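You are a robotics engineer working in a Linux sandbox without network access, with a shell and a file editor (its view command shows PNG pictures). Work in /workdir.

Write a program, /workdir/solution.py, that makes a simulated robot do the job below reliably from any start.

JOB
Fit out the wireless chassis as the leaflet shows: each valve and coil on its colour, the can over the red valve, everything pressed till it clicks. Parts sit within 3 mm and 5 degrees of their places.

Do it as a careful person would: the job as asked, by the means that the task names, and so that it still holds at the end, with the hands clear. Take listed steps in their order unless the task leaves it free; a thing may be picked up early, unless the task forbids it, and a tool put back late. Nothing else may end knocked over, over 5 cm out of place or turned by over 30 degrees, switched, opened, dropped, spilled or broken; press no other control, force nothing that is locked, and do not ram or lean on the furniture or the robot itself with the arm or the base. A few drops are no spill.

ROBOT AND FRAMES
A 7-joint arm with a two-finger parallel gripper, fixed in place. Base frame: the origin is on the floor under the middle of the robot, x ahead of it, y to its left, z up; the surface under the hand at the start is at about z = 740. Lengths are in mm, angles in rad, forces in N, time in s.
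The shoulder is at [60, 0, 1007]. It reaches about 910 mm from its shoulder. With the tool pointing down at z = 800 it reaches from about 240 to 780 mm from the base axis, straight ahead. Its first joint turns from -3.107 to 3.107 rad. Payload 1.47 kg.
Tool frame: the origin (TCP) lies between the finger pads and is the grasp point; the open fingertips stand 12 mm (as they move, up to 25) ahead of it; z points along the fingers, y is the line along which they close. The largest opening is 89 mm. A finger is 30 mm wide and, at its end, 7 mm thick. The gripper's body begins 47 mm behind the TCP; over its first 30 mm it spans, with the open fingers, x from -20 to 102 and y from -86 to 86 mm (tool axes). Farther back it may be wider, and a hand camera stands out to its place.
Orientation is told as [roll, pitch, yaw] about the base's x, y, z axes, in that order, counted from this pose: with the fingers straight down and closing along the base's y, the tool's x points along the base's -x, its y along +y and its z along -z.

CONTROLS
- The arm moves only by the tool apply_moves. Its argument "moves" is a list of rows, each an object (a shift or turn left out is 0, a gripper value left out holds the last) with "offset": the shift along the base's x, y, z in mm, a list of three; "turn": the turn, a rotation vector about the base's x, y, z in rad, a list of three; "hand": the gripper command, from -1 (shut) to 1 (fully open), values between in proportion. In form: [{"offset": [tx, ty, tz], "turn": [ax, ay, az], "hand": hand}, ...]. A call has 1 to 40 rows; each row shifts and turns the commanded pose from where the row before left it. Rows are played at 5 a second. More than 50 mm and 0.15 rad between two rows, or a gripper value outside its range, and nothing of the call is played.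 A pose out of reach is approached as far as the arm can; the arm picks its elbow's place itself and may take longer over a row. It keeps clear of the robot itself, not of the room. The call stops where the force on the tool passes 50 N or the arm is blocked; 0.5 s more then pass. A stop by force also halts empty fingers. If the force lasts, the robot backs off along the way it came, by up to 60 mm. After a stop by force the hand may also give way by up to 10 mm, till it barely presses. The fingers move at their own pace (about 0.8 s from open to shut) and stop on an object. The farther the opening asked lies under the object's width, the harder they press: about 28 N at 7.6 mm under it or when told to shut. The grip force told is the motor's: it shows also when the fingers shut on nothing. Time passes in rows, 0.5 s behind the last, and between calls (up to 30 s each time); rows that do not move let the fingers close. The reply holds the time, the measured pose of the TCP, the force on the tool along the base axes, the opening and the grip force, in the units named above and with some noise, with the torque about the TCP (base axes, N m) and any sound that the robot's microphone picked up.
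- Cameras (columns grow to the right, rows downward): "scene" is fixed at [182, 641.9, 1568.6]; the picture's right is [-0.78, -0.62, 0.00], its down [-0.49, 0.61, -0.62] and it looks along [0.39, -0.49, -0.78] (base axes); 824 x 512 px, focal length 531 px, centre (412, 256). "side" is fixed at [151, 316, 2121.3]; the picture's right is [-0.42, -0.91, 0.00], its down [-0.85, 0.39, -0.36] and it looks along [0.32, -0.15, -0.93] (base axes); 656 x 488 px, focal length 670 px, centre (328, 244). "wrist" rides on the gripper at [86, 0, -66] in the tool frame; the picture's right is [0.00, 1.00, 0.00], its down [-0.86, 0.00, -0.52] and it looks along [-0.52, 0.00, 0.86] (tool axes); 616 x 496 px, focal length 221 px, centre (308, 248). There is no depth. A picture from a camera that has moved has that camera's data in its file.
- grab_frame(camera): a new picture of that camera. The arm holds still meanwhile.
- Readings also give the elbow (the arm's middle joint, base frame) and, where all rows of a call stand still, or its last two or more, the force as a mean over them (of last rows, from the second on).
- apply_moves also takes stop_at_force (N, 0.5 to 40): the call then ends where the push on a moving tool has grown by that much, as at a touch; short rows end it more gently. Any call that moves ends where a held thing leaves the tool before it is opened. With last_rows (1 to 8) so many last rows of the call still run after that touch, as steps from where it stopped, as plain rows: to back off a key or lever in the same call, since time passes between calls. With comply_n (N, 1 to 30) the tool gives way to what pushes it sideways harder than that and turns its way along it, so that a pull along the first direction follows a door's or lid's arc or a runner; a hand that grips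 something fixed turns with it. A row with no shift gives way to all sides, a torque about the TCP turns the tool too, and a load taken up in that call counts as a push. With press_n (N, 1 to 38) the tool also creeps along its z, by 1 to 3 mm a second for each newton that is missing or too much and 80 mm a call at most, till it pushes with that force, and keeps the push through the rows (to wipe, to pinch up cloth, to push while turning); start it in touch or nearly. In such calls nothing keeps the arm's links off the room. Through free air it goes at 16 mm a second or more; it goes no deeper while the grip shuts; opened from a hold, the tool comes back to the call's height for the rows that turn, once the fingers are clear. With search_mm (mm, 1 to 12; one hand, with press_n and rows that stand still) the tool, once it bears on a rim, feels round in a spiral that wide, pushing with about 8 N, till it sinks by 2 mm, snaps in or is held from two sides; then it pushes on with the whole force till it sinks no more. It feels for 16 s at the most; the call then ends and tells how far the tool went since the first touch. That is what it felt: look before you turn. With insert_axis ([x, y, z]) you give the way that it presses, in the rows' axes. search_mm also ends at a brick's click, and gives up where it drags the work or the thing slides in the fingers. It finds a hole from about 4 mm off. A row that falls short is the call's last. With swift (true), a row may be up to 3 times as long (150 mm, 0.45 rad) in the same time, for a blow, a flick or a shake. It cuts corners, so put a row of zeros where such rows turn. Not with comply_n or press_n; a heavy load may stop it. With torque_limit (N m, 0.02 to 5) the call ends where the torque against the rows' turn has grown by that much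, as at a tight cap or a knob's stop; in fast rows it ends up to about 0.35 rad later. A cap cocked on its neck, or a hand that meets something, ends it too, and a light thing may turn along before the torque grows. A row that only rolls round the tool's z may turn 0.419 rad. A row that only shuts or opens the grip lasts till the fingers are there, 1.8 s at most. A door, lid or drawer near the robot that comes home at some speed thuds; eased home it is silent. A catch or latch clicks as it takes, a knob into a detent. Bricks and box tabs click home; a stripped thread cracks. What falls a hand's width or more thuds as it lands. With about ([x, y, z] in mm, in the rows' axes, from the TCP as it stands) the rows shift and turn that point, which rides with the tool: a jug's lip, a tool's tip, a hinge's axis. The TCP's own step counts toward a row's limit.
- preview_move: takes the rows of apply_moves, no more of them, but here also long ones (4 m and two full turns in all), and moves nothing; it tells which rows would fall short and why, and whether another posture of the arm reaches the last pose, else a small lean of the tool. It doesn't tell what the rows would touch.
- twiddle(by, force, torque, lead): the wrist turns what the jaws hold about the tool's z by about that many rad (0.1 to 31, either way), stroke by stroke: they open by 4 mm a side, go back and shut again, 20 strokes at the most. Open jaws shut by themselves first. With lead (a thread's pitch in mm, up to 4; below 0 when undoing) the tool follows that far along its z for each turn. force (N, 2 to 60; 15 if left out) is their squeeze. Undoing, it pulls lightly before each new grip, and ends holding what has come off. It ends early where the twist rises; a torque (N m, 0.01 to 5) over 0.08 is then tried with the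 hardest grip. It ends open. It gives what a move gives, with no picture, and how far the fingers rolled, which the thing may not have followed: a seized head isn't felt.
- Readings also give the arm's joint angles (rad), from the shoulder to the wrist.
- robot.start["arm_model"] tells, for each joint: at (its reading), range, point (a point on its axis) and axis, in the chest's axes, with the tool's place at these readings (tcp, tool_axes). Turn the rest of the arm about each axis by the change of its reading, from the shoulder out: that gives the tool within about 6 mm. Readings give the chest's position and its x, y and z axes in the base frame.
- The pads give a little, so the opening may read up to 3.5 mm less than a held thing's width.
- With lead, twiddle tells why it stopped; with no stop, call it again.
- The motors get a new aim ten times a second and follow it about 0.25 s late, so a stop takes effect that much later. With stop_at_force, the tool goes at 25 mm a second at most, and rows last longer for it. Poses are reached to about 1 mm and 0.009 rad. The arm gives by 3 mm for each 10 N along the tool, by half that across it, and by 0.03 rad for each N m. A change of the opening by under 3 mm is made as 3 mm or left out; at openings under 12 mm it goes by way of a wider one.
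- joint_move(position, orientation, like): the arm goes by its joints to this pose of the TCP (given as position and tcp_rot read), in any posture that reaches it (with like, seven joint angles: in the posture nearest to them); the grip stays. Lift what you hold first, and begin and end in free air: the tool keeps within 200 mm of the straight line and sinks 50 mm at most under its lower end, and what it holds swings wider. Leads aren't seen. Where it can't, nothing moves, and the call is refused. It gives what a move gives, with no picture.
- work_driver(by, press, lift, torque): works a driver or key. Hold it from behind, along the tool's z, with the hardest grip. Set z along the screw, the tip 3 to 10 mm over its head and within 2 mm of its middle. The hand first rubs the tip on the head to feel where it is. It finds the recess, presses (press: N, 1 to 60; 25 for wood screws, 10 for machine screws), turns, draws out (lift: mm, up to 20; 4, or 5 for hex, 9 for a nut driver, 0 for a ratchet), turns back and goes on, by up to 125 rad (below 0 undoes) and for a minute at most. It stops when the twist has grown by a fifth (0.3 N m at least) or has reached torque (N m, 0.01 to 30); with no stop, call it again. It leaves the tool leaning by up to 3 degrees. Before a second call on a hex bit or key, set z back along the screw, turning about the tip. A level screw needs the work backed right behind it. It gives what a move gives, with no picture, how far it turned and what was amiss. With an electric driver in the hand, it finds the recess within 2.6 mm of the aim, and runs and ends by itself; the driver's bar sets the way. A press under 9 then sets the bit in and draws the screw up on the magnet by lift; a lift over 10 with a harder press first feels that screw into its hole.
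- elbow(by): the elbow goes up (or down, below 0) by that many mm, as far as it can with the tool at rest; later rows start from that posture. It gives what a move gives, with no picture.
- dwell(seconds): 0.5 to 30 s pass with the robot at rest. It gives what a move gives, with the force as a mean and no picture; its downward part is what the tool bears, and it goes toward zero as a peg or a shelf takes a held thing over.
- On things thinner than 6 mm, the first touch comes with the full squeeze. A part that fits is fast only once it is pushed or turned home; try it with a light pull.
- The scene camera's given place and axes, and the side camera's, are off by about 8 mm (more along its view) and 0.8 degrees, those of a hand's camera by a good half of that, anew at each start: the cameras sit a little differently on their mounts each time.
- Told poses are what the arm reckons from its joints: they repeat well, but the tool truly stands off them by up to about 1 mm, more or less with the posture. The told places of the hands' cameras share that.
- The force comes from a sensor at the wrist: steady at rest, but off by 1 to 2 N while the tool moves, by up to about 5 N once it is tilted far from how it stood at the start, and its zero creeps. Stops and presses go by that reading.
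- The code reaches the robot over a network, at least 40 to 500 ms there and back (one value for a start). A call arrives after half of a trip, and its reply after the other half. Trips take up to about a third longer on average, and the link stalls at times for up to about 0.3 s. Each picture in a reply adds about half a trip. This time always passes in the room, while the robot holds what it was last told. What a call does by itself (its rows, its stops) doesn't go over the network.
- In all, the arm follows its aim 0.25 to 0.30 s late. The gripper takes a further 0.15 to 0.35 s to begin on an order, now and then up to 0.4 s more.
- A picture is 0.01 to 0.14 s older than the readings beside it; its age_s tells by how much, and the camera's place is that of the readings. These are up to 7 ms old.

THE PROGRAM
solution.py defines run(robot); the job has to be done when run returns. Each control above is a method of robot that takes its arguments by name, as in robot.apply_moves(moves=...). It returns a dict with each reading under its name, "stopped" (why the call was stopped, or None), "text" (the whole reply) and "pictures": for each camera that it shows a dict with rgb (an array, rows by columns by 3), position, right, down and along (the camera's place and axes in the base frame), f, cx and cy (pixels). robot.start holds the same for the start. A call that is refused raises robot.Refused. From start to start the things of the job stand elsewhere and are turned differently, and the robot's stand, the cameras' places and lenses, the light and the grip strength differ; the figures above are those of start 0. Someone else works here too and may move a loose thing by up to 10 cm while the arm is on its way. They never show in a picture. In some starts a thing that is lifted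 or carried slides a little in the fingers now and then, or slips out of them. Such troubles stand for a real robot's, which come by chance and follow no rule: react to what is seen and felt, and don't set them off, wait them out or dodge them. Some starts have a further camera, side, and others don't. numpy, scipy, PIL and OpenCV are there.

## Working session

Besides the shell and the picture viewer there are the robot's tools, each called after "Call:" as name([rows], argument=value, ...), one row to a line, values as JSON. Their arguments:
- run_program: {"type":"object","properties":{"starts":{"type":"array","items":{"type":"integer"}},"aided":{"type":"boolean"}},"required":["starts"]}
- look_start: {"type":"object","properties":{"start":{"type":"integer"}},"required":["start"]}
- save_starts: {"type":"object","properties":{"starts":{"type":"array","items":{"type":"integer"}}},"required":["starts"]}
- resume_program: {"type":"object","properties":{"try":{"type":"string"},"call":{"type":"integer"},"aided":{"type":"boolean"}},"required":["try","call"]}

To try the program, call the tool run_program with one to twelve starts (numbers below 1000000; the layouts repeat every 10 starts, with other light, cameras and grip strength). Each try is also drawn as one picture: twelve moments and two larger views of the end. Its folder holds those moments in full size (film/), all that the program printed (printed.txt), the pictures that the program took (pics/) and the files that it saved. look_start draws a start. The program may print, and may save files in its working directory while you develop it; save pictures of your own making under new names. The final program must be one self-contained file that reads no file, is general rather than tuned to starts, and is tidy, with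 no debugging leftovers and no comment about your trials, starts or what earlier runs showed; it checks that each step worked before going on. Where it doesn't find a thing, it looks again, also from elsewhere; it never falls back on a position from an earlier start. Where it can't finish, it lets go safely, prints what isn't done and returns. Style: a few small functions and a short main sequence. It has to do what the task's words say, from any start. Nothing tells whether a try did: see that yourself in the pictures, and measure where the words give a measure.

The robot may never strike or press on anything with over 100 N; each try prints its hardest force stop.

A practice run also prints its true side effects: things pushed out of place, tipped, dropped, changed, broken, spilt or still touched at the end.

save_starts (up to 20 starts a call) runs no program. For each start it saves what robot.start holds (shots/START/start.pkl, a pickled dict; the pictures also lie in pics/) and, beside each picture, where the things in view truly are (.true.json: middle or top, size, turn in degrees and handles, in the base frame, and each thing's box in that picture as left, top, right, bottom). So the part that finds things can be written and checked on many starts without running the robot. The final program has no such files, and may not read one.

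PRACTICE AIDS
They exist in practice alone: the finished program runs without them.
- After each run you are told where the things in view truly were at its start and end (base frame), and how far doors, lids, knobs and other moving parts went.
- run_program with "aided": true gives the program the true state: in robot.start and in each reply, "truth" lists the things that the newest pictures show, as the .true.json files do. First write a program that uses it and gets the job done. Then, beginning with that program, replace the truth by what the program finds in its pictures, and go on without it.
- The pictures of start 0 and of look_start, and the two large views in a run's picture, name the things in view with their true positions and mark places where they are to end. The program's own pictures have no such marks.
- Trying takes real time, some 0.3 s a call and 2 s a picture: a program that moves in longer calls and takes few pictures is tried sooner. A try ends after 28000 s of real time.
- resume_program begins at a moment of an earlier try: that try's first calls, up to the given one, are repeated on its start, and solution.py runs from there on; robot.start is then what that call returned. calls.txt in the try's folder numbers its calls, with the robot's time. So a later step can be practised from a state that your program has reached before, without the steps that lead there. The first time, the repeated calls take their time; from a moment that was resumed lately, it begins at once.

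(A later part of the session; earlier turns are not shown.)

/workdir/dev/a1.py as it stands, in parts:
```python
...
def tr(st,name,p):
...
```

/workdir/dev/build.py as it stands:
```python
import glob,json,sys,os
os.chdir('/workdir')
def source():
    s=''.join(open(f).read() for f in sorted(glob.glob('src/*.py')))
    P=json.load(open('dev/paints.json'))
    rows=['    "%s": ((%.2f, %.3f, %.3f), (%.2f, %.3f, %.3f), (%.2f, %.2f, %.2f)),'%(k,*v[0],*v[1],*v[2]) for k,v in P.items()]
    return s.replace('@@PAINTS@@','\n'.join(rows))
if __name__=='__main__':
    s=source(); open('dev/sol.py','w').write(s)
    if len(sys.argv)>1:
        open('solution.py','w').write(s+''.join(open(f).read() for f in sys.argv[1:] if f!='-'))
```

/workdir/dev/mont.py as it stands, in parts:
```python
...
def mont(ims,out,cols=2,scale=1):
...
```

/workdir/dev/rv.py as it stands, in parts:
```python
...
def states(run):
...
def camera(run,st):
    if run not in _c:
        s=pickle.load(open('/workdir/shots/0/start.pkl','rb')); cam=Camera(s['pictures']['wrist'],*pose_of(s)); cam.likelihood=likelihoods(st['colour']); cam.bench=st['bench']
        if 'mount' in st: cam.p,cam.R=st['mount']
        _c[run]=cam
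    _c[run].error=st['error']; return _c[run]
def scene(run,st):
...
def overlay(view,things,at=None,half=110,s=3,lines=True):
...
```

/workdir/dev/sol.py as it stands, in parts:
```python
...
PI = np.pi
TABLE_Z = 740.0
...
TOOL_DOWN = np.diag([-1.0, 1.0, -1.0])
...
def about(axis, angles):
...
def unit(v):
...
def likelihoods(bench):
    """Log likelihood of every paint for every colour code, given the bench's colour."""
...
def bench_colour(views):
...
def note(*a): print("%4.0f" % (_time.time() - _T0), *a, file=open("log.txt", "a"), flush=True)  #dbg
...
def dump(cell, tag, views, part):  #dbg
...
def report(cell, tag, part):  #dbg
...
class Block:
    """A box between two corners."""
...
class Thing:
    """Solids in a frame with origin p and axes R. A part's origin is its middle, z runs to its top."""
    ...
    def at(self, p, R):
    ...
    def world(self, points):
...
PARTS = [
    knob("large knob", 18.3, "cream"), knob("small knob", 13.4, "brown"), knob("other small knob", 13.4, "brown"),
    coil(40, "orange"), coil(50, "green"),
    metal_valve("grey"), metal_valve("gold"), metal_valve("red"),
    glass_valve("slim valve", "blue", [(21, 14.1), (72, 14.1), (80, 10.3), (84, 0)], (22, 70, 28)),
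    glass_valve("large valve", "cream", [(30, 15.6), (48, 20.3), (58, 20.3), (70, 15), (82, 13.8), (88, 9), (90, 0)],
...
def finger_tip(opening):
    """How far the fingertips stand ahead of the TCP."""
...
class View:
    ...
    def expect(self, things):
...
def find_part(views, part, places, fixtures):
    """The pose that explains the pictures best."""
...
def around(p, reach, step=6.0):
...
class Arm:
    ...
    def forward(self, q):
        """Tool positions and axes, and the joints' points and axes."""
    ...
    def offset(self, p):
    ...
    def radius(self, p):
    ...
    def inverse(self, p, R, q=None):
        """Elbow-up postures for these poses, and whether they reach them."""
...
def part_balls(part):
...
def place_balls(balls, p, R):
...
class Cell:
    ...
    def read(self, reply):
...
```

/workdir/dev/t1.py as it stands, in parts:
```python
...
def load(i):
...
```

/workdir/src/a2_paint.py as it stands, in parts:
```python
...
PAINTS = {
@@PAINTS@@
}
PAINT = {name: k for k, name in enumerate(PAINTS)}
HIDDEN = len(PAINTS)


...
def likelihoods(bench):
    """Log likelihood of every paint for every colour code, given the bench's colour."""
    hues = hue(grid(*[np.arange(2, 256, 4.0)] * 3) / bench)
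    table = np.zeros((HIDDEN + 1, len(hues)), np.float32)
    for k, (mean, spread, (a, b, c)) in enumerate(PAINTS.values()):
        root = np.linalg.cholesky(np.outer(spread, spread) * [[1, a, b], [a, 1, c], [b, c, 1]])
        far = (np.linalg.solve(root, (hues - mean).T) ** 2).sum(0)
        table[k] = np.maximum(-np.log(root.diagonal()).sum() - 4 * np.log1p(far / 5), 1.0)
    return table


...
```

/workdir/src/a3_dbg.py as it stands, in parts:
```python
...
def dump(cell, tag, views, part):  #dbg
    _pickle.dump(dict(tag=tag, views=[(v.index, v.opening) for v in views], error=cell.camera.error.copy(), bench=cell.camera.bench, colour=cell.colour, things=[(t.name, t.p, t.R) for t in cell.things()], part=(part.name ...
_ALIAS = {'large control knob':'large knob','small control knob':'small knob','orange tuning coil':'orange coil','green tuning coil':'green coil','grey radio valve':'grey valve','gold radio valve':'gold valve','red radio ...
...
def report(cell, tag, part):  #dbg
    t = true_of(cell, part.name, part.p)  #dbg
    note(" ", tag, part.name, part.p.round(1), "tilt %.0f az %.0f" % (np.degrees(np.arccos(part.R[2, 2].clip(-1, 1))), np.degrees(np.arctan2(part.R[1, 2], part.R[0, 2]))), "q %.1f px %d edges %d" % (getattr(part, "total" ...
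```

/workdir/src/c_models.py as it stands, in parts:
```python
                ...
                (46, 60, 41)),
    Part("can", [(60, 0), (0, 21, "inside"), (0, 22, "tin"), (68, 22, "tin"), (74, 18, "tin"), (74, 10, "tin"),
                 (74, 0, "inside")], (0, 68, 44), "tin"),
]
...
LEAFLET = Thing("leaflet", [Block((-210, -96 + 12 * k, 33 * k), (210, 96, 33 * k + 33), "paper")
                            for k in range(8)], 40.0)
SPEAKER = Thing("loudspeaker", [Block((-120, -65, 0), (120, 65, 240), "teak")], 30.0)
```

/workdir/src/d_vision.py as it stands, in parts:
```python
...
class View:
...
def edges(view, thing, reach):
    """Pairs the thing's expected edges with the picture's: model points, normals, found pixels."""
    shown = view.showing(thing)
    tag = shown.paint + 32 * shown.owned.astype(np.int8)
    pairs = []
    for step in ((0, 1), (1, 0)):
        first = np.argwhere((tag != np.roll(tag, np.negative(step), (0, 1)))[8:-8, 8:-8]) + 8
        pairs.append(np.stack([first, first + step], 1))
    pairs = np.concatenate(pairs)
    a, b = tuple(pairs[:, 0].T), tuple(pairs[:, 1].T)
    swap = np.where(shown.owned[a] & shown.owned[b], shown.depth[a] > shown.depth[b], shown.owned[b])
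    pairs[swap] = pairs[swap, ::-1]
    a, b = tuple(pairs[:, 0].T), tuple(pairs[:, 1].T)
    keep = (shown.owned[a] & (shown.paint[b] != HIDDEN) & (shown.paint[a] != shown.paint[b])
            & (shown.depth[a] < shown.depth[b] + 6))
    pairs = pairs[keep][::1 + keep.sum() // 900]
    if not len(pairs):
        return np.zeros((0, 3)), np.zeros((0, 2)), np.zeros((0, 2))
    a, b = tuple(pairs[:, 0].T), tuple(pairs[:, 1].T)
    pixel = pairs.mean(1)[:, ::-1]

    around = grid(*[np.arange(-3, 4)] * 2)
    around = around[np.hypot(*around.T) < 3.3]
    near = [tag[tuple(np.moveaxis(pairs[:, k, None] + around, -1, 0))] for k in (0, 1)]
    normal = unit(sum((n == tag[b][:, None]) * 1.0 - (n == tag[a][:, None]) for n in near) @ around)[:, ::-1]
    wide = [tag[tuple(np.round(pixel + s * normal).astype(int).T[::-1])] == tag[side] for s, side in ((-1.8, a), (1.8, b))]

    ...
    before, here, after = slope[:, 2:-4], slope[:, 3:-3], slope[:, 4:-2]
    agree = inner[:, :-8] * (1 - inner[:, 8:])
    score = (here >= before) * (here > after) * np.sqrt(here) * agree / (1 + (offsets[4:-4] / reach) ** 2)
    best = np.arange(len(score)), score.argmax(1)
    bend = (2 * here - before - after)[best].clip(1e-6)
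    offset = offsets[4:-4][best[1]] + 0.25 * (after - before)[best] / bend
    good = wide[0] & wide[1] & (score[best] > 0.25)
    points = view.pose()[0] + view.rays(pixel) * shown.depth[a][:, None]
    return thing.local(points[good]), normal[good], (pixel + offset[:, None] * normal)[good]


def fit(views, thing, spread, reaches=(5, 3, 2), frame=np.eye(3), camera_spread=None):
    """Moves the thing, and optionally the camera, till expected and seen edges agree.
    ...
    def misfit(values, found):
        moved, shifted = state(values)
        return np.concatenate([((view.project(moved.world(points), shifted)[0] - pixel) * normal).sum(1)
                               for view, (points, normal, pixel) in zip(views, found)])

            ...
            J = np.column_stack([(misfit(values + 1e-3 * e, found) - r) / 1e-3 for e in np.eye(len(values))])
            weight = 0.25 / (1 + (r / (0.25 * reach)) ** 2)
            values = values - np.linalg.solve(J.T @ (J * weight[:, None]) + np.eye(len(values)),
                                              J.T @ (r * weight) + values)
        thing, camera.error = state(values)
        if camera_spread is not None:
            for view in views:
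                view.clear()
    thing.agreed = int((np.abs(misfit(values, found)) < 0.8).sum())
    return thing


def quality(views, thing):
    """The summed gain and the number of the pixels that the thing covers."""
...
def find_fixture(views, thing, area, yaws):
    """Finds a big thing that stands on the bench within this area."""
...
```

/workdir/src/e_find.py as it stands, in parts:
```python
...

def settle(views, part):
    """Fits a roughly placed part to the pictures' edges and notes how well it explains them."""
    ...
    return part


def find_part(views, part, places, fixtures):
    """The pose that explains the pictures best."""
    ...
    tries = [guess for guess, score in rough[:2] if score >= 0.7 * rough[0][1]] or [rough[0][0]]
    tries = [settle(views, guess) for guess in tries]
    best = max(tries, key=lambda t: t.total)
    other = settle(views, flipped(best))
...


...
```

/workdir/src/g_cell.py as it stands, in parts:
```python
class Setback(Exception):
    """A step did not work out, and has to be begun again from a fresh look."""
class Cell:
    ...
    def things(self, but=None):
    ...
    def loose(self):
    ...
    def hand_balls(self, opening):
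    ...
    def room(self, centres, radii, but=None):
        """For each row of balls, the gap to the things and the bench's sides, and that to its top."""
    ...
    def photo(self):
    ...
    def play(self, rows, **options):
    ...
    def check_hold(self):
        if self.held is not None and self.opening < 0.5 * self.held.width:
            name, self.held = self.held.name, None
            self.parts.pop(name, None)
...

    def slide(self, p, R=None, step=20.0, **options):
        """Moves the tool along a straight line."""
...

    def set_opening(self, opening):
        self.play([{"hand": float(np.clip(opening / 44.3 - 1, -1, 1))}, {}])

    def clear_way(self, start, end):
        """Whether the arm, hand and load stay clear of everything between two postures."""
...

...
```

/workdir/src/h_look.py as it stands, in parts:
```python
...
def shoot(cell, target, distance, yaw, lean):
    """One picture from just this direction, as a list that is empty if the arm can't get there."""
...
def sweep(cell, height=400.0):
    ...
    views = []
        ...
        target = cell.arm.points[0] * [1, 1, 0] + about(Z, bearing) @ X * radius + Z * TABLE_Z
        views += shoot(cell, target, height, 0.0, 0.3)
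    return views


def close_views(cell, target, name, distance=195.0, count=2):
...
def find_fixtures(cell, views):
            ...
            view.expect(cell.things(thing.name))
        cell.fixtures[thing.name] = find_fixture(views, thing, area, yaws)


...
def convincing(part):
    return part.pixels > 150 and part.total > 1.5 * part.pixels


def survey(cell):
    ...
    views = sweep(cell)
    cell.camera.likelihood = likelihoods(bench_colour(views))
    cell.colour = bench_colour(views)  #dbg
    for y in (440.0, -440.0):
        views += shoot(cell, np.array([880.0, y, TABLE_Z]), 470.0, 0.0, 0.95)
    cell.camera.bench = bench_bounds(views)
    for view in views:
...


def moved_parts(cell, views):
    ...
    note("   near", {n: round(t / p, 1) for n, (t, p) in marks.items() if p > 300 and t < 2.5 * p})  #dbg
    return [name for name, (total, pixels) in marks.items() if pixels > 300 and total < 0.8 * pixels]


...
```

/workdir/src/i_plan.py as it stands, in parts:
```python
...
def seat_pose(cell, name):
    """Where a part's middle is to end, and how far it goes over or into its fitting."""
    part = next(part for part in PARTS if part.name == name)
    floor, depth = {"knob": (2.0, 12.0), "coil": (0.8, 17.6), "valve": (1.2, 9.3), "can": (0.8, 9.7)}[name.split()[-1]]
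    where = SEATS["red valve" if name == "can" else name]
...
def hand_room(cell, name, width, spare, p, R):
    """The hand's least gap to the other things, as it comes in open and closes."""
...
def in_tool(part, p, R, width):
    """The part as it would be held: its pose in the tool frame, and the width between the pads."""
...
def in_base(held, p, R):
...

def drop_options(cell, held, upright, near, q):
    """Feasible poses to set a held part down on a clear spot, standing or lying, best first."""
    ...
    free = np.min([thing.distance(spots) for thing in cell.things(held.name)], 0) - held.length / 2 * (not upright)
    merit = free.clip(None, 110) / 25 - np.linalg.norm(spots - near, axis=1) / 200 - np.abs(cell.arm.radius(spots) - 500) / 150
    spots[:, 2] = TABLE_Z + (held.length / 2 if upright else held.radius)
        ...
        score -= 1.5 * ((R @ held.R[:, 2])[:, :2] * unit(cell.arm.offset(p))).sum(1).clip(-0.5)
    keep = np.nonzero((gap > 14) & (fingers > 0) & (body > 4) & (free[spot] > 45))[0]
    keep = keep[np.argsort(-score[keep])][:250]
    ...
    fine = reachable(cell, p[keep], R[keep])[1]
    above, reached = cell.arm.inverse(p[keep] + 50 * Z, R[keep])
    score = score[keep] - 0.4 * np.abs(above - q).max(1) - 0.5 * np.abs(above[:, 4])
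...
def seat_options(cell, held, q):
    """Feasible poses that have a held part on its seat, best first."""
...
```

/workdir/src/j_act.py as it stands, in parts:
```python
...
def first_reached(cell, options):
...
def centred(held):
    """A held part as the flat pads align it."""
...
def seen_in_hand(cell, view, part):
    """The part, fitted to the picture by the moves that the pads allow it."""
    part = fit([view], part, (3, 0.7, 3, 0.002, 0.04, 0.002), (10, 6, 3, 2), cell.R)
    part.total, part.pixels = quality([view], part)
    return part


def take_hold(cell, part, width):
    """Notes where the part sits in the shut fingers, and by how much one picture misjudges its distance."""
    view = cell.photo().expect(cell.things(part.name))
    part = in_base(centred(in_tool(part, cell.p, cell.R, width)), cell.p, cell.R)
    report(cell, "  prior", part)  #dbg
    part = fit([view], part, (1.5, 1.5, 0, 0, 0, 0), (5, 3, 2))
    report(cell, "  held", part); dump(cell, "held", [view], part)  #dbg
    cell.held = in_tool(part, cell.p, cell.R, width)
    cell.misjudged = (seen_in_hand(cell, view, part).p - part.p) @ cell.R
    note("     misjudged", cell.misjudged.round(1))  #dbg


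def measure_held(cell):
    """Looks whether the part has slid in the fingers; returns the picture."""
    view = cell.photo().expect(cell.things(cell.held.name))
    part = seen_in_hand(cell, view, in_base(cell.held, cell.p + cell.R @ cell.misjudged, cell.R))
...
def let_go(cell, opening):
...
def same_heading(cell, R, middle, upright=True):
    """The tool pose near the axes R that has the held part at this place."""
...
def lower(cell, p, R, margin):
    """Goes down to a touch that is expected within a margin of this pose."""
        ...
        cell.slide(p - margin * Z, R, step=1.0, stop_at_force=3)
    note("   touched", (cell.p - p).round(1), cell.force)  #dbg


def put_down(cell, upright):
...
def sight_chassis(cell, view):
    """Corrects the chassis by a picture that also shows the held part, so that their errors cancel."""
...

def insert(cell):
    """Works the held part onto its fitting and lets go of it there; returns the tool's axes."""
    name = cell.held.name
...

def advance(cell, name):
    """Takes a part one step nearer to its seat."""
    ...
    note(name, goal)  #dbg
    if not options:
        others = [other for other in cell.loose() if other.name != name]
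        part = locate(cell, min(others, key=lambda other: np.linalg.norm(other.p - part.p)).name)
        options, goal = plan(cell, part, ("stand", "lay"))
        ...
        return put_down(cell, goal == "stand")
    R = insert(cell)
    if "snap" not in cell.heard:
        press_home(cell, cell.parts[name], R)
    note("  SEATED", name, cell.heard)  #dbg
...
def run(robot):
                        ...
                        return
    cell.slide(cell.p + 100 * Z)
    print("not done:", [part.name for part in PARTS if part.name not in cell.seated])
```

View /workdir/v/a.png

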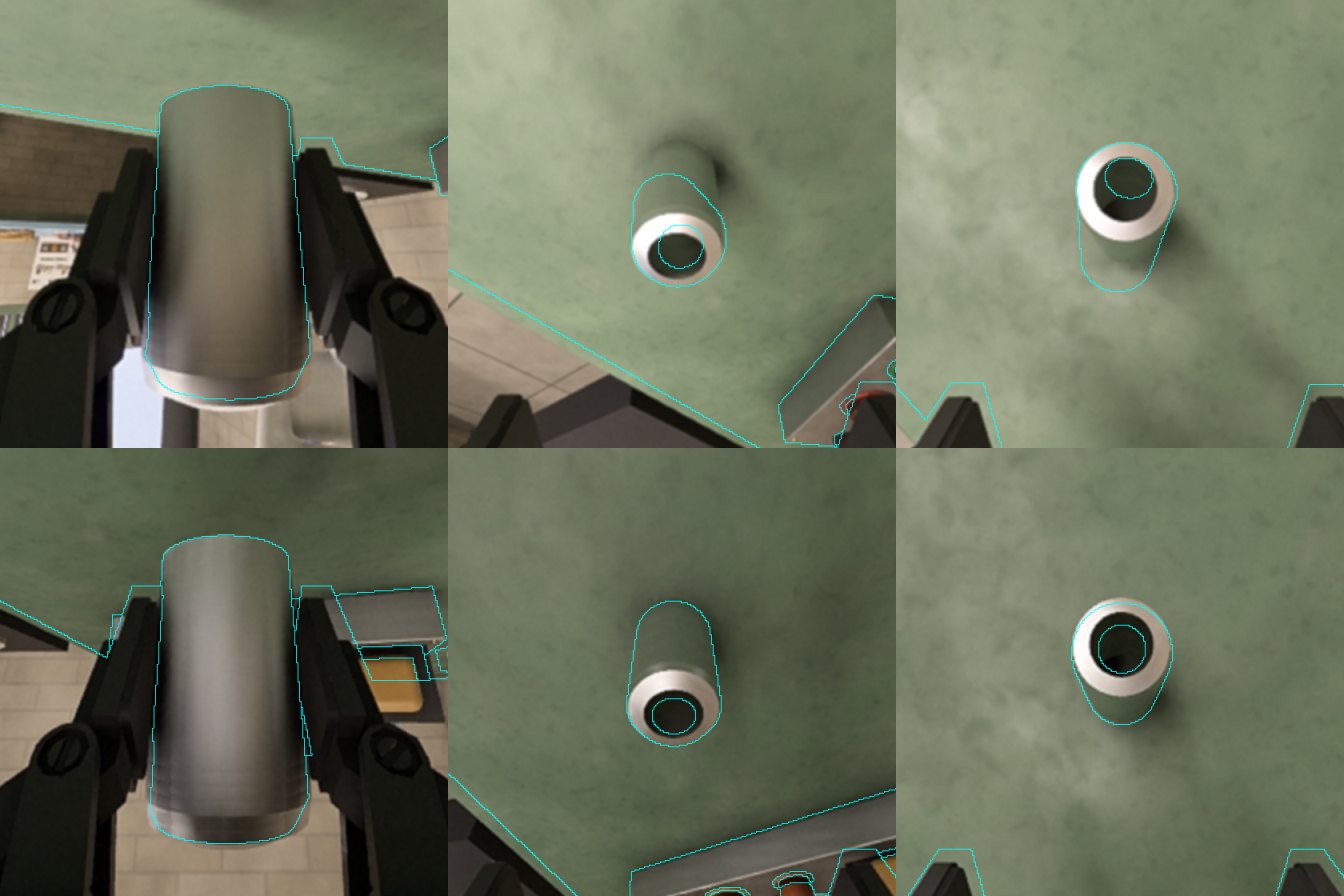

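```bash
cd /workdir && python3 - <<'E'
exec(open('/dev/stdin').read()) if 0 else None
open('dev/sub.py','w').write('''def sub(f,*pairs):
    s=open('/workdir/src/'+f).read()
    for a,b in pairs:
        assert a in s,(f,a)
        s=s.replace(a,b)
    open('/workdir/src/'+f,'w').write(s)
def cut(f,a,b,new):
    s=open('/workdir/src/'+f).read(); i=s.index(a); j=s.index(b,i+1) if b else len(s)
    open('/workdir/src/'+f,'w').write(s[:i]+new+s[j:])
''')
E
cd dev; python3 - <<'E'
from sub import *
sub('a2_paint.py',('''PAINT = {name: k for k, name in enumerate(PAINTS)}
HIDDEN = len(PAINTS)
''','''PAINT = {name: k for k, name in enumerate([*PAINTS, "mirror", "hidden"])}
HIDDEN = PAINT["hidden"]
'''),('''    return table
''','''    table[PAINT["mirror"]] = np.maximum(table[PAINT["tin"]], table[PAINT["bench"]] - 0.2)
    return table
'''))
sub('c_models.py',('''(0, 22, "tin"), (68, 22, "tin"), (74, 18, "tin"), (74, 10, "tin"),
''','''(0, 22, "tin"), (70, 22, "mirror"), (74, 18, "tin"), (74, 13.3, "tin"),
'''))
E
python3 build.py; python3 - <<'E'
from rv import *
ims=[]
for run in ('009_start9','009_start6'):
    S=[s for s in states(run) if s['part'][0]=='can']
    k=max(i for i,s in enumerate(S) if s['tag']=='hand')
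    for j in (k+1,[i for i,s in enumerate(S) if s['tag']=='look'][0]):
        st=S[j]; V,T,P=scene(run,st)
        for v in V: v.expect(T)
        P=find_part(V,P,around(P.p,24),[]); print(P.p.round(1),P.R[:,2].round(2),P.total/P.pixels,P.agreed,[t['centre'] for t in st['truth'] if 'can' in t['name']])
        ims+=[overlay(v,T+[P],P.p,65,3,True) for v in V]
st=states('009_start9')[0]; V,T,P=scene('009_start9',st)
ims2=[overlay(V[k],T,None,0,1) for k in (1,6,7)]
mont(ims,'v/a.png',4,0.9); mont(ims2,'v/b.png',3,0.85)
E
```

```text
[391.3 381.1 779.9] [-0.08  0.26  0.96] 1.6710097 373 [[388.0, 390.0, 777.0]]
[471.9 462.7 762. ] [-1.   -0.02 -0.01] 4.8246737 540 [[471.0, 463.0, 762.0]]
[420.1 370.6 777.1] [0. 0. 1.] 2.3931706 599 [[421.0, 371.0, 777.0]]
[613.7 571.3 760.9] [0.8  0.59 0.01] 5.4527326 515 [[615.0, 572.0, 762.0]]
```

View /workdir/v/a.png

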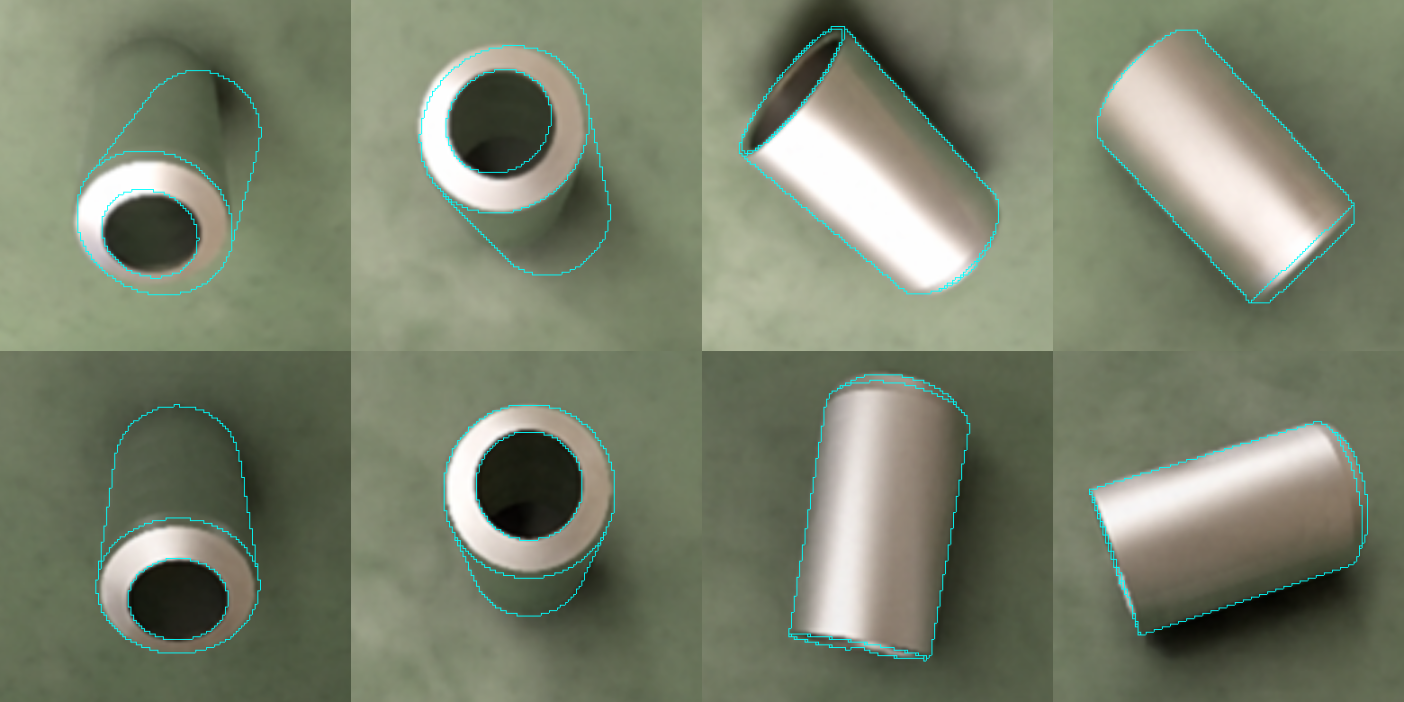

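View /workdir/v/b.png

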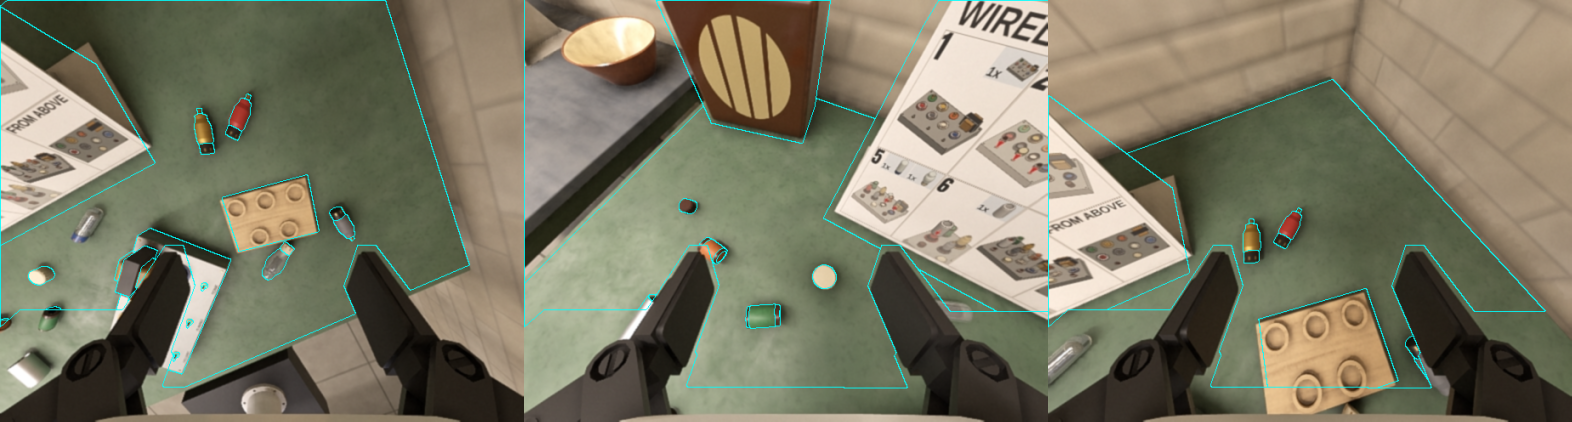

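```bash
cd /workdir/dev; python3 - <<'E'
from sub import *
sub('a3_dbg.py',('colour=cell.colour,','colour=cell.colour, mount=(cell.camera.p, cell.camera.R),'),
 ('"q %.1f px %d edges %d" %','"q %.1f px %d edges %.2f" %'),('getattr(part, "agreed", 0))','getattr(part, "agreed", 0) / max(getattr(part, "sought", 1), 1))'))
sub('d_vision.py',('''        return np.zeros((0, 3)), np.zeros((0, 2)), np.zeros((0, 2))
''','''        return np.zeros((0, 3)), np.zeros((0, 2)), np.zeros((0, 2)), 0
'''),('''normal[good], (pixel + offset[:, None] * normal)[good]
''','''normal[good], (pixel + offset[:, None] * normal)[good], (wide[0] & wide[1]).sum()
'''),('for view, (points, normal, pixel) in zip','for view, (points, normal, pixel, _) in zip'),
('''    thing.agreed = int((np.abs(misfit(values, found)) < 0.8).sum())
''','''    thing.agreed, thing.sought = int((np.abs(misfit(values, found)) < 0.8).sum()), sum(f[3] for f in found)
'''),('model points, normals, found pixels."""','model points, normals, found pixels, number sought."""'))
cut('e_find.py','def settle','def find_part','''def rated(views, part):
    part.total, part.pixels = quality(views, part)
    return part


def settle(views, part):
    """Fits a roughly placed part to the pictures' edges; one that seems to stand is tried plumb as well."""
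    part = rated(views, fit(views, part, (4, 4, 4, 0.1, 0.1, 0.1)))
    if abs(part.R[2, 2]) < 0.8:
        return part
    top = part.world(Z * np.sign(part.R[2, 2]) * part.length / 2)
    on_bench = abs(top[2] - part.length - TABLE_Z) < 6
    middle = [*top[:2], TABLE_Z + part.length / 2 if on_bench else top[2] - part.length / 2]
    plumb = part.at(middle, about(X, PI * (part.R[2, 2] < 0)))
    plumb = rated(views, fit(views, plumb, (4, 4, 0.1 if on_bench else 4, 0, 0, 0)))
    return plumb if plumb.total > (0.8 if on_bench else 0.97) * part.total else part


''')
sub('c_models.py',('''SPEAKER = ''','''LEAFLET_ROOM = Thing("leaflet", [Block((-222, -86 + 12 * k, 33 * k), (222, 140, 33 * k + 33), "hidden")
                                 for k in range(8)], 400.0)
SPEAKER = '''))
sub('h_look.py',('''        cell.fixtures[thing.name] = find_fixture(views, thing, area, yaws)
''','''        found = find_fixture(views, thing, area, yaws)
        cell.fixtures[thing.name] = LEAFLET_ROOM.at(found.p, found.R) if thing is LEAFLET else found
'''))
E
python3 build.py; sed -i 's/^ALL=.*/ALL={t.name:t for t in (*PARTS,CHASSIS,RACK,LEAFLET_ROOM,SPEAKER)}/' rv.py
python3 - <<'E'
s=open('rv.py').read()
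s=s.replace("s=pickle.load(open('/workdir/shots/0/start.pkl','rb'))","s=pickle.load(open('/workdir/shots/%d/start.pkl'%(int(run.split('start')[1])%20),'rb'))")
open('rv.py','w').write(s)
E
cat > a2.py <<'E'
from a1 import *
for run in sys.argv[1:]:
    o={}; seen=set()
    for st in states(run):
        n,p,R=st['part']; key=(n,st['tag'],*(p/30).round())
        if st['tag'] not in('look','survey') or key in seen: continue
        seen.add(key)
        V,T,P=scene(run,st)
        for v in V: v.expect(T)
        P=settle(V,P); e=np.linalg.norm(P.p-tr(st,n,P.p))
        if np.isnan(e): continue
        q,f=P.total/max(P.pixels,1),P.agreed/max(P.sought,1)
        if e>4 or q<2.5 or f<.55: print(run,st['tag'],n,'err %.0f q %.1f f %.2f px %d tilt %.0f'%(e,q,f,P.pixels,np.degrees(np.arccos(P.R[2,2]))))
        o.setdefault(st['tag'],[]).append(f)
    print({k:np.percentile(v,[10,50,90]).round(2) for k,v in o.items()})
E
export OMP_NUM_THREADS=1 OPENBLAS_NUM_THREADS=1; (python3 a2.py 009_start0 009_start9 > /tmp/a.txt 2>&1 & python3 a2.py 009_start3 009_start6 > /tmp/b.txt 2>&1; wait); cat /tmp/a.txt /tmp/b.txt
```

```text
009_start0 survey can err 5 q 4.2 f 0.52 px 7114 tilt 91
009_start0 look red valve err 20 q 2.7 f 0.63 px 722 tilt 0
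{'survey': array([0.61, 0.69, 0.81]), 'look': array([0.63, 0.74, 0.85])}
009_start9 look large valve err 4 q 5.1 f 0.52 px 7954 tilt 86
009_start9 look large valve err 2 q 2.5 f 0.54 px 5666 tilt 0
009_start9 look can err 1 q 2.0 f 0.52 px 8012 tilt 0
009_start9 survey can err 705 q 1.7 f 0.31 px 495 tilt 26
009_start9 look can err 704 q 1.8 f 0.26 px 1407 tilt 103
{'survey': array([0.58, 0.73, 0.82]), 'look': array([0.52, 0.79, 0.85])}
009_start3 survey large knob err 1 q 7.4 f 0.53 px 3364 tilt 0
009_start3 look can err 38 q 2.1 f 0.17 px 11752 tilt 0
009_start3 look slim valve err 1 q 3.1 f 0.52 px 3977 tilt 0
009_start3 look large valve err 0 q 3.1 f 0.52 px 5474 tilt 0
{'survey': array([0.57, 0.65, 0.77]), 'look': array([0.53, 0.73, 0.8 ])}
009_start6 look large valve err 1 q 2.6 f 0.55 px 5547 tilt 0
009_start6 look can err 1 q 2.4 f 0.60 px 8162 tilt 0
009_start6 survey can err 479 q -0.6 f 0.39 px 929 tilt 80
009_start6 look can err 482 q -0.5 f 0.33 px 1287 tilt 90
{'survey': array([0.63, 0.79, 0.86]), 'look': array([0.61, 0.76, 0.84])}
```

```bash
cd /workdir/dev; python3 - <<'E'
from sub import *
sub('h_look.py',('part.pixels > 150 and part.total > 1.5 * part.pixels','part.total > part.pixels > 150 and part.agreed > 0.4 * part.sought'),
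('''        views += shoot(cell, target, height, 0.0, 0.3)
''','''        views += shoot(cell, target, height, 0.0, 0.3)
    for y in (440.0, -440.0):
        views += shoot(cell, np.array([880.0, y, TABLE_Z]), 470.0, 0.0, 0.95)
'''),('''    cell.camera.likelihood = likelihoods(bench_colour(views))
    cell.colour = bench_colour(views)  #dbg
    for y in (440.0, -440.0):
        views += shoot(cell, np.array([880.0, y, TABLE_Z]), 470.0, 0.0, 0.95)
''','''    cell.camera.likelihood = likelihoods(bench_colour(views[:6]))
    cell.colour = bench_colour(views[:6])  #dbg
'''),('total < 0.8 * pixels','total < 0.5 * pixels'))
sub('e_find.py',('''    tries = [settle(views, guess) for guess in tries]
''','''    tries = [settle(views, guess) for guess in [part] + tries]
'''))
cut('g_cell.py','    def slide','    def set_opening','''    def follow(self, places, axes, step, **options):
        """Moves the tool through these poses along straight lines, by at most a step in a row."""
        rows, p0, R0 = [], self.p, self.R
        for p, R in zip(places, axes):
            shift, spin = p - p0, Rotation.from_matrix(R @ R0.T).as_rotvec()
            n = int(np.ceil(max(np.linalg.norm(shift) / step, np.linalg.norm(spin) / 0.12, 1)))
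            rows += [{"offset": (shift / n).tolist(), "turn": (spin / n).tolist()}] * n
            p0, R0 = p, R
        for k in range(0, len(rows), 40):
            self.play(rows[k:k + 40], **options)
            if self.stopped:
                break

    def slide(self, p, R=None, step=20.0, **options):
        self.follow([p], [self.R if R is None else R], step, **options)

''')
cut('g_cell.py','    def clear_way',None,'''    def clearance(self, p, R):
        """The gap between the hand with its load and the things, and its height over the bench."""
        if self.held is None:
            return self.room(*place_balls(self.hand_balls(self.opening), p, R))
        balls = np.vstack([self.hand_balls(self.opening), part_balls(self.held)])
        return self.room(*place_balls(balls, p, R), self.held.name)

    def clear_way(self, start, end):
        """Whether a move by the joints stays near the straight line and clear of everything."""
        share = np.linspace(0, 1, 4 + int(np.abs(end - start).max() / 0.04))
        q = start + share[:, None] * (end - start)
        p, R = self.arm.forward(q)[:2]
        off_line = np.linalg.norm(p[:, None] - np.linspace(p[0], p[-1], 30), axis=-1).min(1)
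        gap = np.min([*self.clearance(p, R), *self.room(*self.arm.balls(q))], 0)
        from_ends = np.minimum(share, 1 - share) * np.abs(end - start).max()
        return ((gap > np.minimum(35, 2 + 100 * from_ends))[1:-1].all()
                and off_line.max() < 185 and p[:, 2].min() > min(p[0, 2], p[-1, 2]) - 45)

    def route(self, goal):
        """Postures that lead to the goal without touching anything, or None."""
        ends = np.array([self.q, goal])
        p, R = self.arm.forward(ends)[:2]
        ways = [[goal]]
        for rise in (70, 140, 240):
            inward = np.c_[unit(self.arm.offset(p)), [0, 0]] * (self.arm.radius(p)[:, None] > 600) * rise / 2
            (first, last), reached = self.arm.inverse(p + rise * Z - inward, R, ends)
            ways += [[first, goal]] * int(reached[0]) + [[last, goal]] * int(reached[1])
            ways += [[first, last, goal], [first, (first + last) / 2, last, goal]] * int(reached.all())
        first, last = (np.r_[q[0], -0.2, 0, 1.9, 0, 1.2, q[6]] for q in ends)
        ways += [[first, goal], [last, goal], [first, last, goal], [first, (first + last) / 2, last, goal]]
        return next((way for way in ways if all(map(self.clear_way, [self.q] + way, way))), None)

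    def low_path(self, goal):
        """Tool poses that carry the held part straight to a posture, no higher than need be; or None."""
        ends, axes = self.arm.forward(np.array([self.q, goal]))[:2]
        n = 3 + int(max(np.linalg.norm(ends[1] - ends[0]) / 15, np.abs(goal - self.q).max() / 0.09))
        q = np.linspace(self.q, goal, n)
        R = self.arm.forward(q)[1]
        p = np.linspace(*(ends + axes @ self.held.p), n) - R @ self.held.p
        p[:, 2] += 10 - self.clearance(p, R)[1]
        needed = p[:, 2].copy()
        for lift in range(0, 250, 8):
            needed = np.where(self.clearance(p + lift * Z, R)[0] < 14, p[:, 2] + lift + 8, needed)
        needed[[0, -1]] = np.maximum(needed[[0, -1]], ends[:, 2])
        apart = np.abs(np.subtract.outer(np.arange(n), np.arange(n)))
        p[:, 2] = (needed - 12 * (apart - 1).clip(0)).max(1)
        q, reached = self.arm.inverse(p, R, q)
        if reached.all() and np.abs(np.diff(q, axis=0)).max() < 0.5 and np.min(self.room(*self.arm.balls(q))) > 10:
            note("   low path", n, "top", (self.clearance(p, R)[1].max()).round())  #dbg
            return [*p, ends[1]], [*R, axes[1]]

    def travel(self, goal):
        """Goes to a posture, slowly and low if a part is held; False if there is no way there."""
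        path = self.held and self.low_path(goal)
        if path:
            self.follow(*path, step=20.0)
            if np.abs(self.q - goal).max() > 0.4: note("   posture differs", goal.round(2), self.q)  #dbg
            if not self.stopped and np.linalg.norm(self.p - path[0][-1]) < 5:
                return True
        way = self.route(goal)
        if way is None or self.held: note("   route", way and len(way))  #dbg
        for q in way or []:
            p, R = (a[0] for a in self.arm.forward(q[None])[:2])
            angles = Rotation.from_matrix(R @ TOOL_DOWN).as_euler("xyz")
            try:
                self.read(self.robot.joint_move(position=p.tolist(), orientation=angles.tolist(), like=q.tolist()))
            except self.robot.Refused as refusal:
                note("   refused", self.q, q.round(2), refusal)  #dbg
                return False
            self.check_hold()
            if np.abs(self.q - q).max() > 0.4: note("   posture differs", q.round(2), self.q)  #dbg
            if np.linalg.norm(self.p - p) > 8:
                raise Setback("the arm was stopped on its way")
        return way is not None
''')
sub('g_cell.py',('''        if self.held is not None and self.opening < 0.5 * self.held.width:
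''','''        if self.held is not None and (self.opening < 0.5 * self.held.width or "left the tool" in str(self.stopped)):
            note("   slip at", self.p.round(), self.opening)  #dbg
'''))
sub('i_plan.py',('''{"knob": (2.0, 12.0), "coil": (0.8, 17.6), "valve": (1.2, 9.3), "can": (0.8, 9.7)}''','''{"knob": (1.4, 9.5), "coil": (1.2, 16.8), "valve": (1.4, 8.2), "can": (0.8, 9.7)}'''),
('def drop_options(cell, held, upright, near, q):','def drop_options(cell, held, upright, near, q, slack=0.0):'),
('np.linalg.norm(spots - near, axis=1) / 200','np.linalg.norm(spots - near, axis=1) / 120'),
('(fingers > 0) & (body > 4)','(fingers > 2 - slack) & (body > 7 - slack)'),
('cell.arm.inverse(p[keep] + 50 * Z, R[keep])','cell.arm.inverse(p[keep] + 18 * Z, R[keep])'))
cut('j_act.py','def take_hold','def measure_held','''def take_hold(cell, part, width):
    """Notes where the part sits in the shut fingers, and by how much a single picture misjudges that."""
    view = cell.photo().expect(cell.things(part.name))
    cell.held = centred(in_tool(part, cell.p, cell.R, width))
    part = in_base(cell.held, cell.p, cell.R)
    report(cell, "  held", part); dump(cell, "held", [view], part)  #dbg
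    cell.misjudged = (seen_in_hand(cell, view, part).p - part.p) @ cell.R
    note("     misjudged", cell.misjudged.round(1))  #dbg


''')
sub('j_act.py',('''    part = fit([view], part, (3, 0.7, 3, 0.002, 0.04, 0.002), (10, 6, 3, 2), cell.R)
    part.total, part.pixels = quality([view], part)
    return part
''','''    return rated([view], fit([view], part, (3, 0.7, 3, 0.002, 0.04, 0.002), (10, 6, 3, 2), cell.R))
'''),('''    take_hold(cell, part, width)
    cell.slide(cell.p + 50 * Z, step=10.0)
''','''    take_hold(cell, part, width)
    cell.slide(cell.p + 15 * Z, step=5.0)
'''),('''    measure_held(cell)
    spot = first_reached(cell, drop_options(cell, cell.held, upright, cell.p * [1, 1, 0] + TABLE_Z * Z, cell.q))
''','''    spot = first_reached(cell, drop_options(cell, cell.held, upright, cell.p * [1, 1, 0] + TABLE_Z * Z, cell.q, 5))
'''),('''    note("   touched", (cell.p - p).round(1), cell.force)  #dbg
''','''    note("   touched", (cell.p - p).round(1), cell.force)  #dbg
    return cell.p[2] - p[2]
'''))
cut('j_act.py','def insert','def advance','''def ease_off(cell):
    """Gives way to a sideways load, so that nothing springs when the fingers open."""
    for _ in range(3):
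        if np.linalg.norm(cell.force[:2]) > 3:
            cell.play([{"offset": (0.17 * cell.force * [1, 1, 0]).tolist()}, {}])
            note("   eased", cell.force)  #dbg


def insert(cell):
    """Works the held part onto its fitting and lets go of it there."""
    name, width = cell.held.name, cell.held.width
    option = first_reached(cell, seat_options(cell, cell.held, cell.q))
    hover = cell.p
    for _ in range(4):
        sight_chassis(cell, measure_held(cell))
        middle, depth = seat_pose(cell, name)
        p, R = same_heading(cell, option["R"], middle)
        cell.slide([*p[:2], cell.p[2]], R)
        cell.heard = ""
        on_rim = lower(cell, p + depth / 2 * Z, R, depth / 2 + 6) > depth / 2 - 3
        cell.play([{}] * 6, press_n=22, **({"search_mm": 5} if on_rim else {}))
        note("   pressed", (cell.p - p).round(1), cell.force, cell.reply.get("mean force"), "gap", option["gap"].round(), "rim" * int(on_rim))  #dbg
        ease_off(cell)
        measure_held(cell)
        off = in_base(cell.held, cell.p, cell.R).p - middle
        note("   off", off.round(1), cell.heard)  #dbg
        if "snap" in cell.heard or (off[2] < max(depth / 2, 4.8) and np.linalg.norm(off[:2]) < 5):
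            cell.parts[name] = cell.held.at(middle, np.eye(3))
            spares = [spare for spare in (30, 24, 17) if hand_room(cell, name, width, spare, p[None], R[None])[0] > 2]
            return let_go(cell, width + max(spares, default=10))
        cell.slide([*cell.p[:2], hover[2]], step=10.0)
    raise Setback(f"the {name} does not go onto its fitting")


def press_home(cell, part):
    """Presses on top of a part with the fingertips, harder and harder, till it clicks."""
    opening = 28 if part.name == "can" else 0
    R = about(Z, np.arctan2(-cell.R[0, 1], cell.R[1, 1])) @ TOOL_DOWN
    p = part.p + (part.length / 2 + finger_tip(opening)) * Z
    cell.slide(p + 25 * Z, R)
    cell.set_opening(opening)
    height = lower(cell, p + 2 * Z, R, 9)
    if abs(height) < 5:
        for force in (24, 38):
            if "snap" not in cell.heard:
                cell.play([{}] * 5, press_n=force)
                note("   top", force, (cell.p - p).round(1), cell.force, cell.reply.get("mean force"), cell.heard)  #dbg
        if "snap" not in cell.heard:
            cell.slide(cell.p - 5 * Z, step=0.4, stop_at_force=9)
            note("   top hard", (cell.p - p).round(1), cell.force, cell.heard)  #dbg
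    cell.slide(p + 50 * Z, step=10.0)
    if "snap" not in cell.heard:
        raise Setback(f"the {part.name} did not click")


''')
sub('j_act.py',('''    R = insert(cell)
''','''    insert(cell)
'''),('press_home(cell, cell.parts[name], R)','press_home(cell, cell.parts[name])'),
('''    if not options:
        others = [other for other in cell.loose() if other.name != name]
''','''    others = [other for other in cell.loose() if other.name != name and np.linalg.norm(other.p - part.p) < 130]
    if others and not options:
'''),('''    cell.slide(cell.p + 100 * Z)
''','''    cell.slide(cell.p + 100 * Z)
    note("END", [part.name for part in PARTS if part.name not in cell.seated])  #dbg
'''))
E
python3 build.py -; cat > lg.py <<'E'
import sys,re,glob
for d in sorted(glob.glob(f'/workdir/runs/{sys.argv[1]}_start*'),key=lambda d:int(d.split('start')[1])):
    cur=''; out=[]; last=''; full=len(sys.argv)>2
    for l in open(d+'/log.txt'):
        t=re.sub(' +',' ',l[5:].strip())
        if t.startswith('pressed'): cur+=' T'+last+' P'+t.split(']')[0][8:]+']'+('r' if 'rim' in t else '')
        elif t.startswith('touched'): last=t.split(']')[0].split()[-1]
        elif t.startswith('off'): cur+=' off'+t.split(']')[0].split()[-1]+('!' if 'snap' in t else '')
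        elif t.startswith('eased'): cur+=' e'
        elif t.startswith('top'): cur+=' '+t.split('[')[0].strip()+('!' if 'snap' in t else '')
        elif t.startswith('SEATED'):
            if full or cur.count(' T')>1 or 'hard' in cur: out.append(l[:5]+t[7:].replace(' snap','')+cur)
            cur=''
        elif t.startswith(('SETBACK','END','slip at','refused','posture','route','first')):
            x=(t+(cur if t.startswith('SETBACK') else ''))[:150]
            if not out or out[-1][5:]!=x: out.append(l[:5]+x)
            if t.startswith('SETBACK'): cur=''
        elif t.startswith('slid'):
            v=[float(x) for x in re.findall(r'-?\d+\.?\d*',t)]
            if max(map(abs,v[:3]))>2.5 or abs(v[3])>4: out.append(l[:5]+t)
    print('==',d.split('/')[-1]); print('\n'.join(out[:40]))
E
```

```text
(no output)
```

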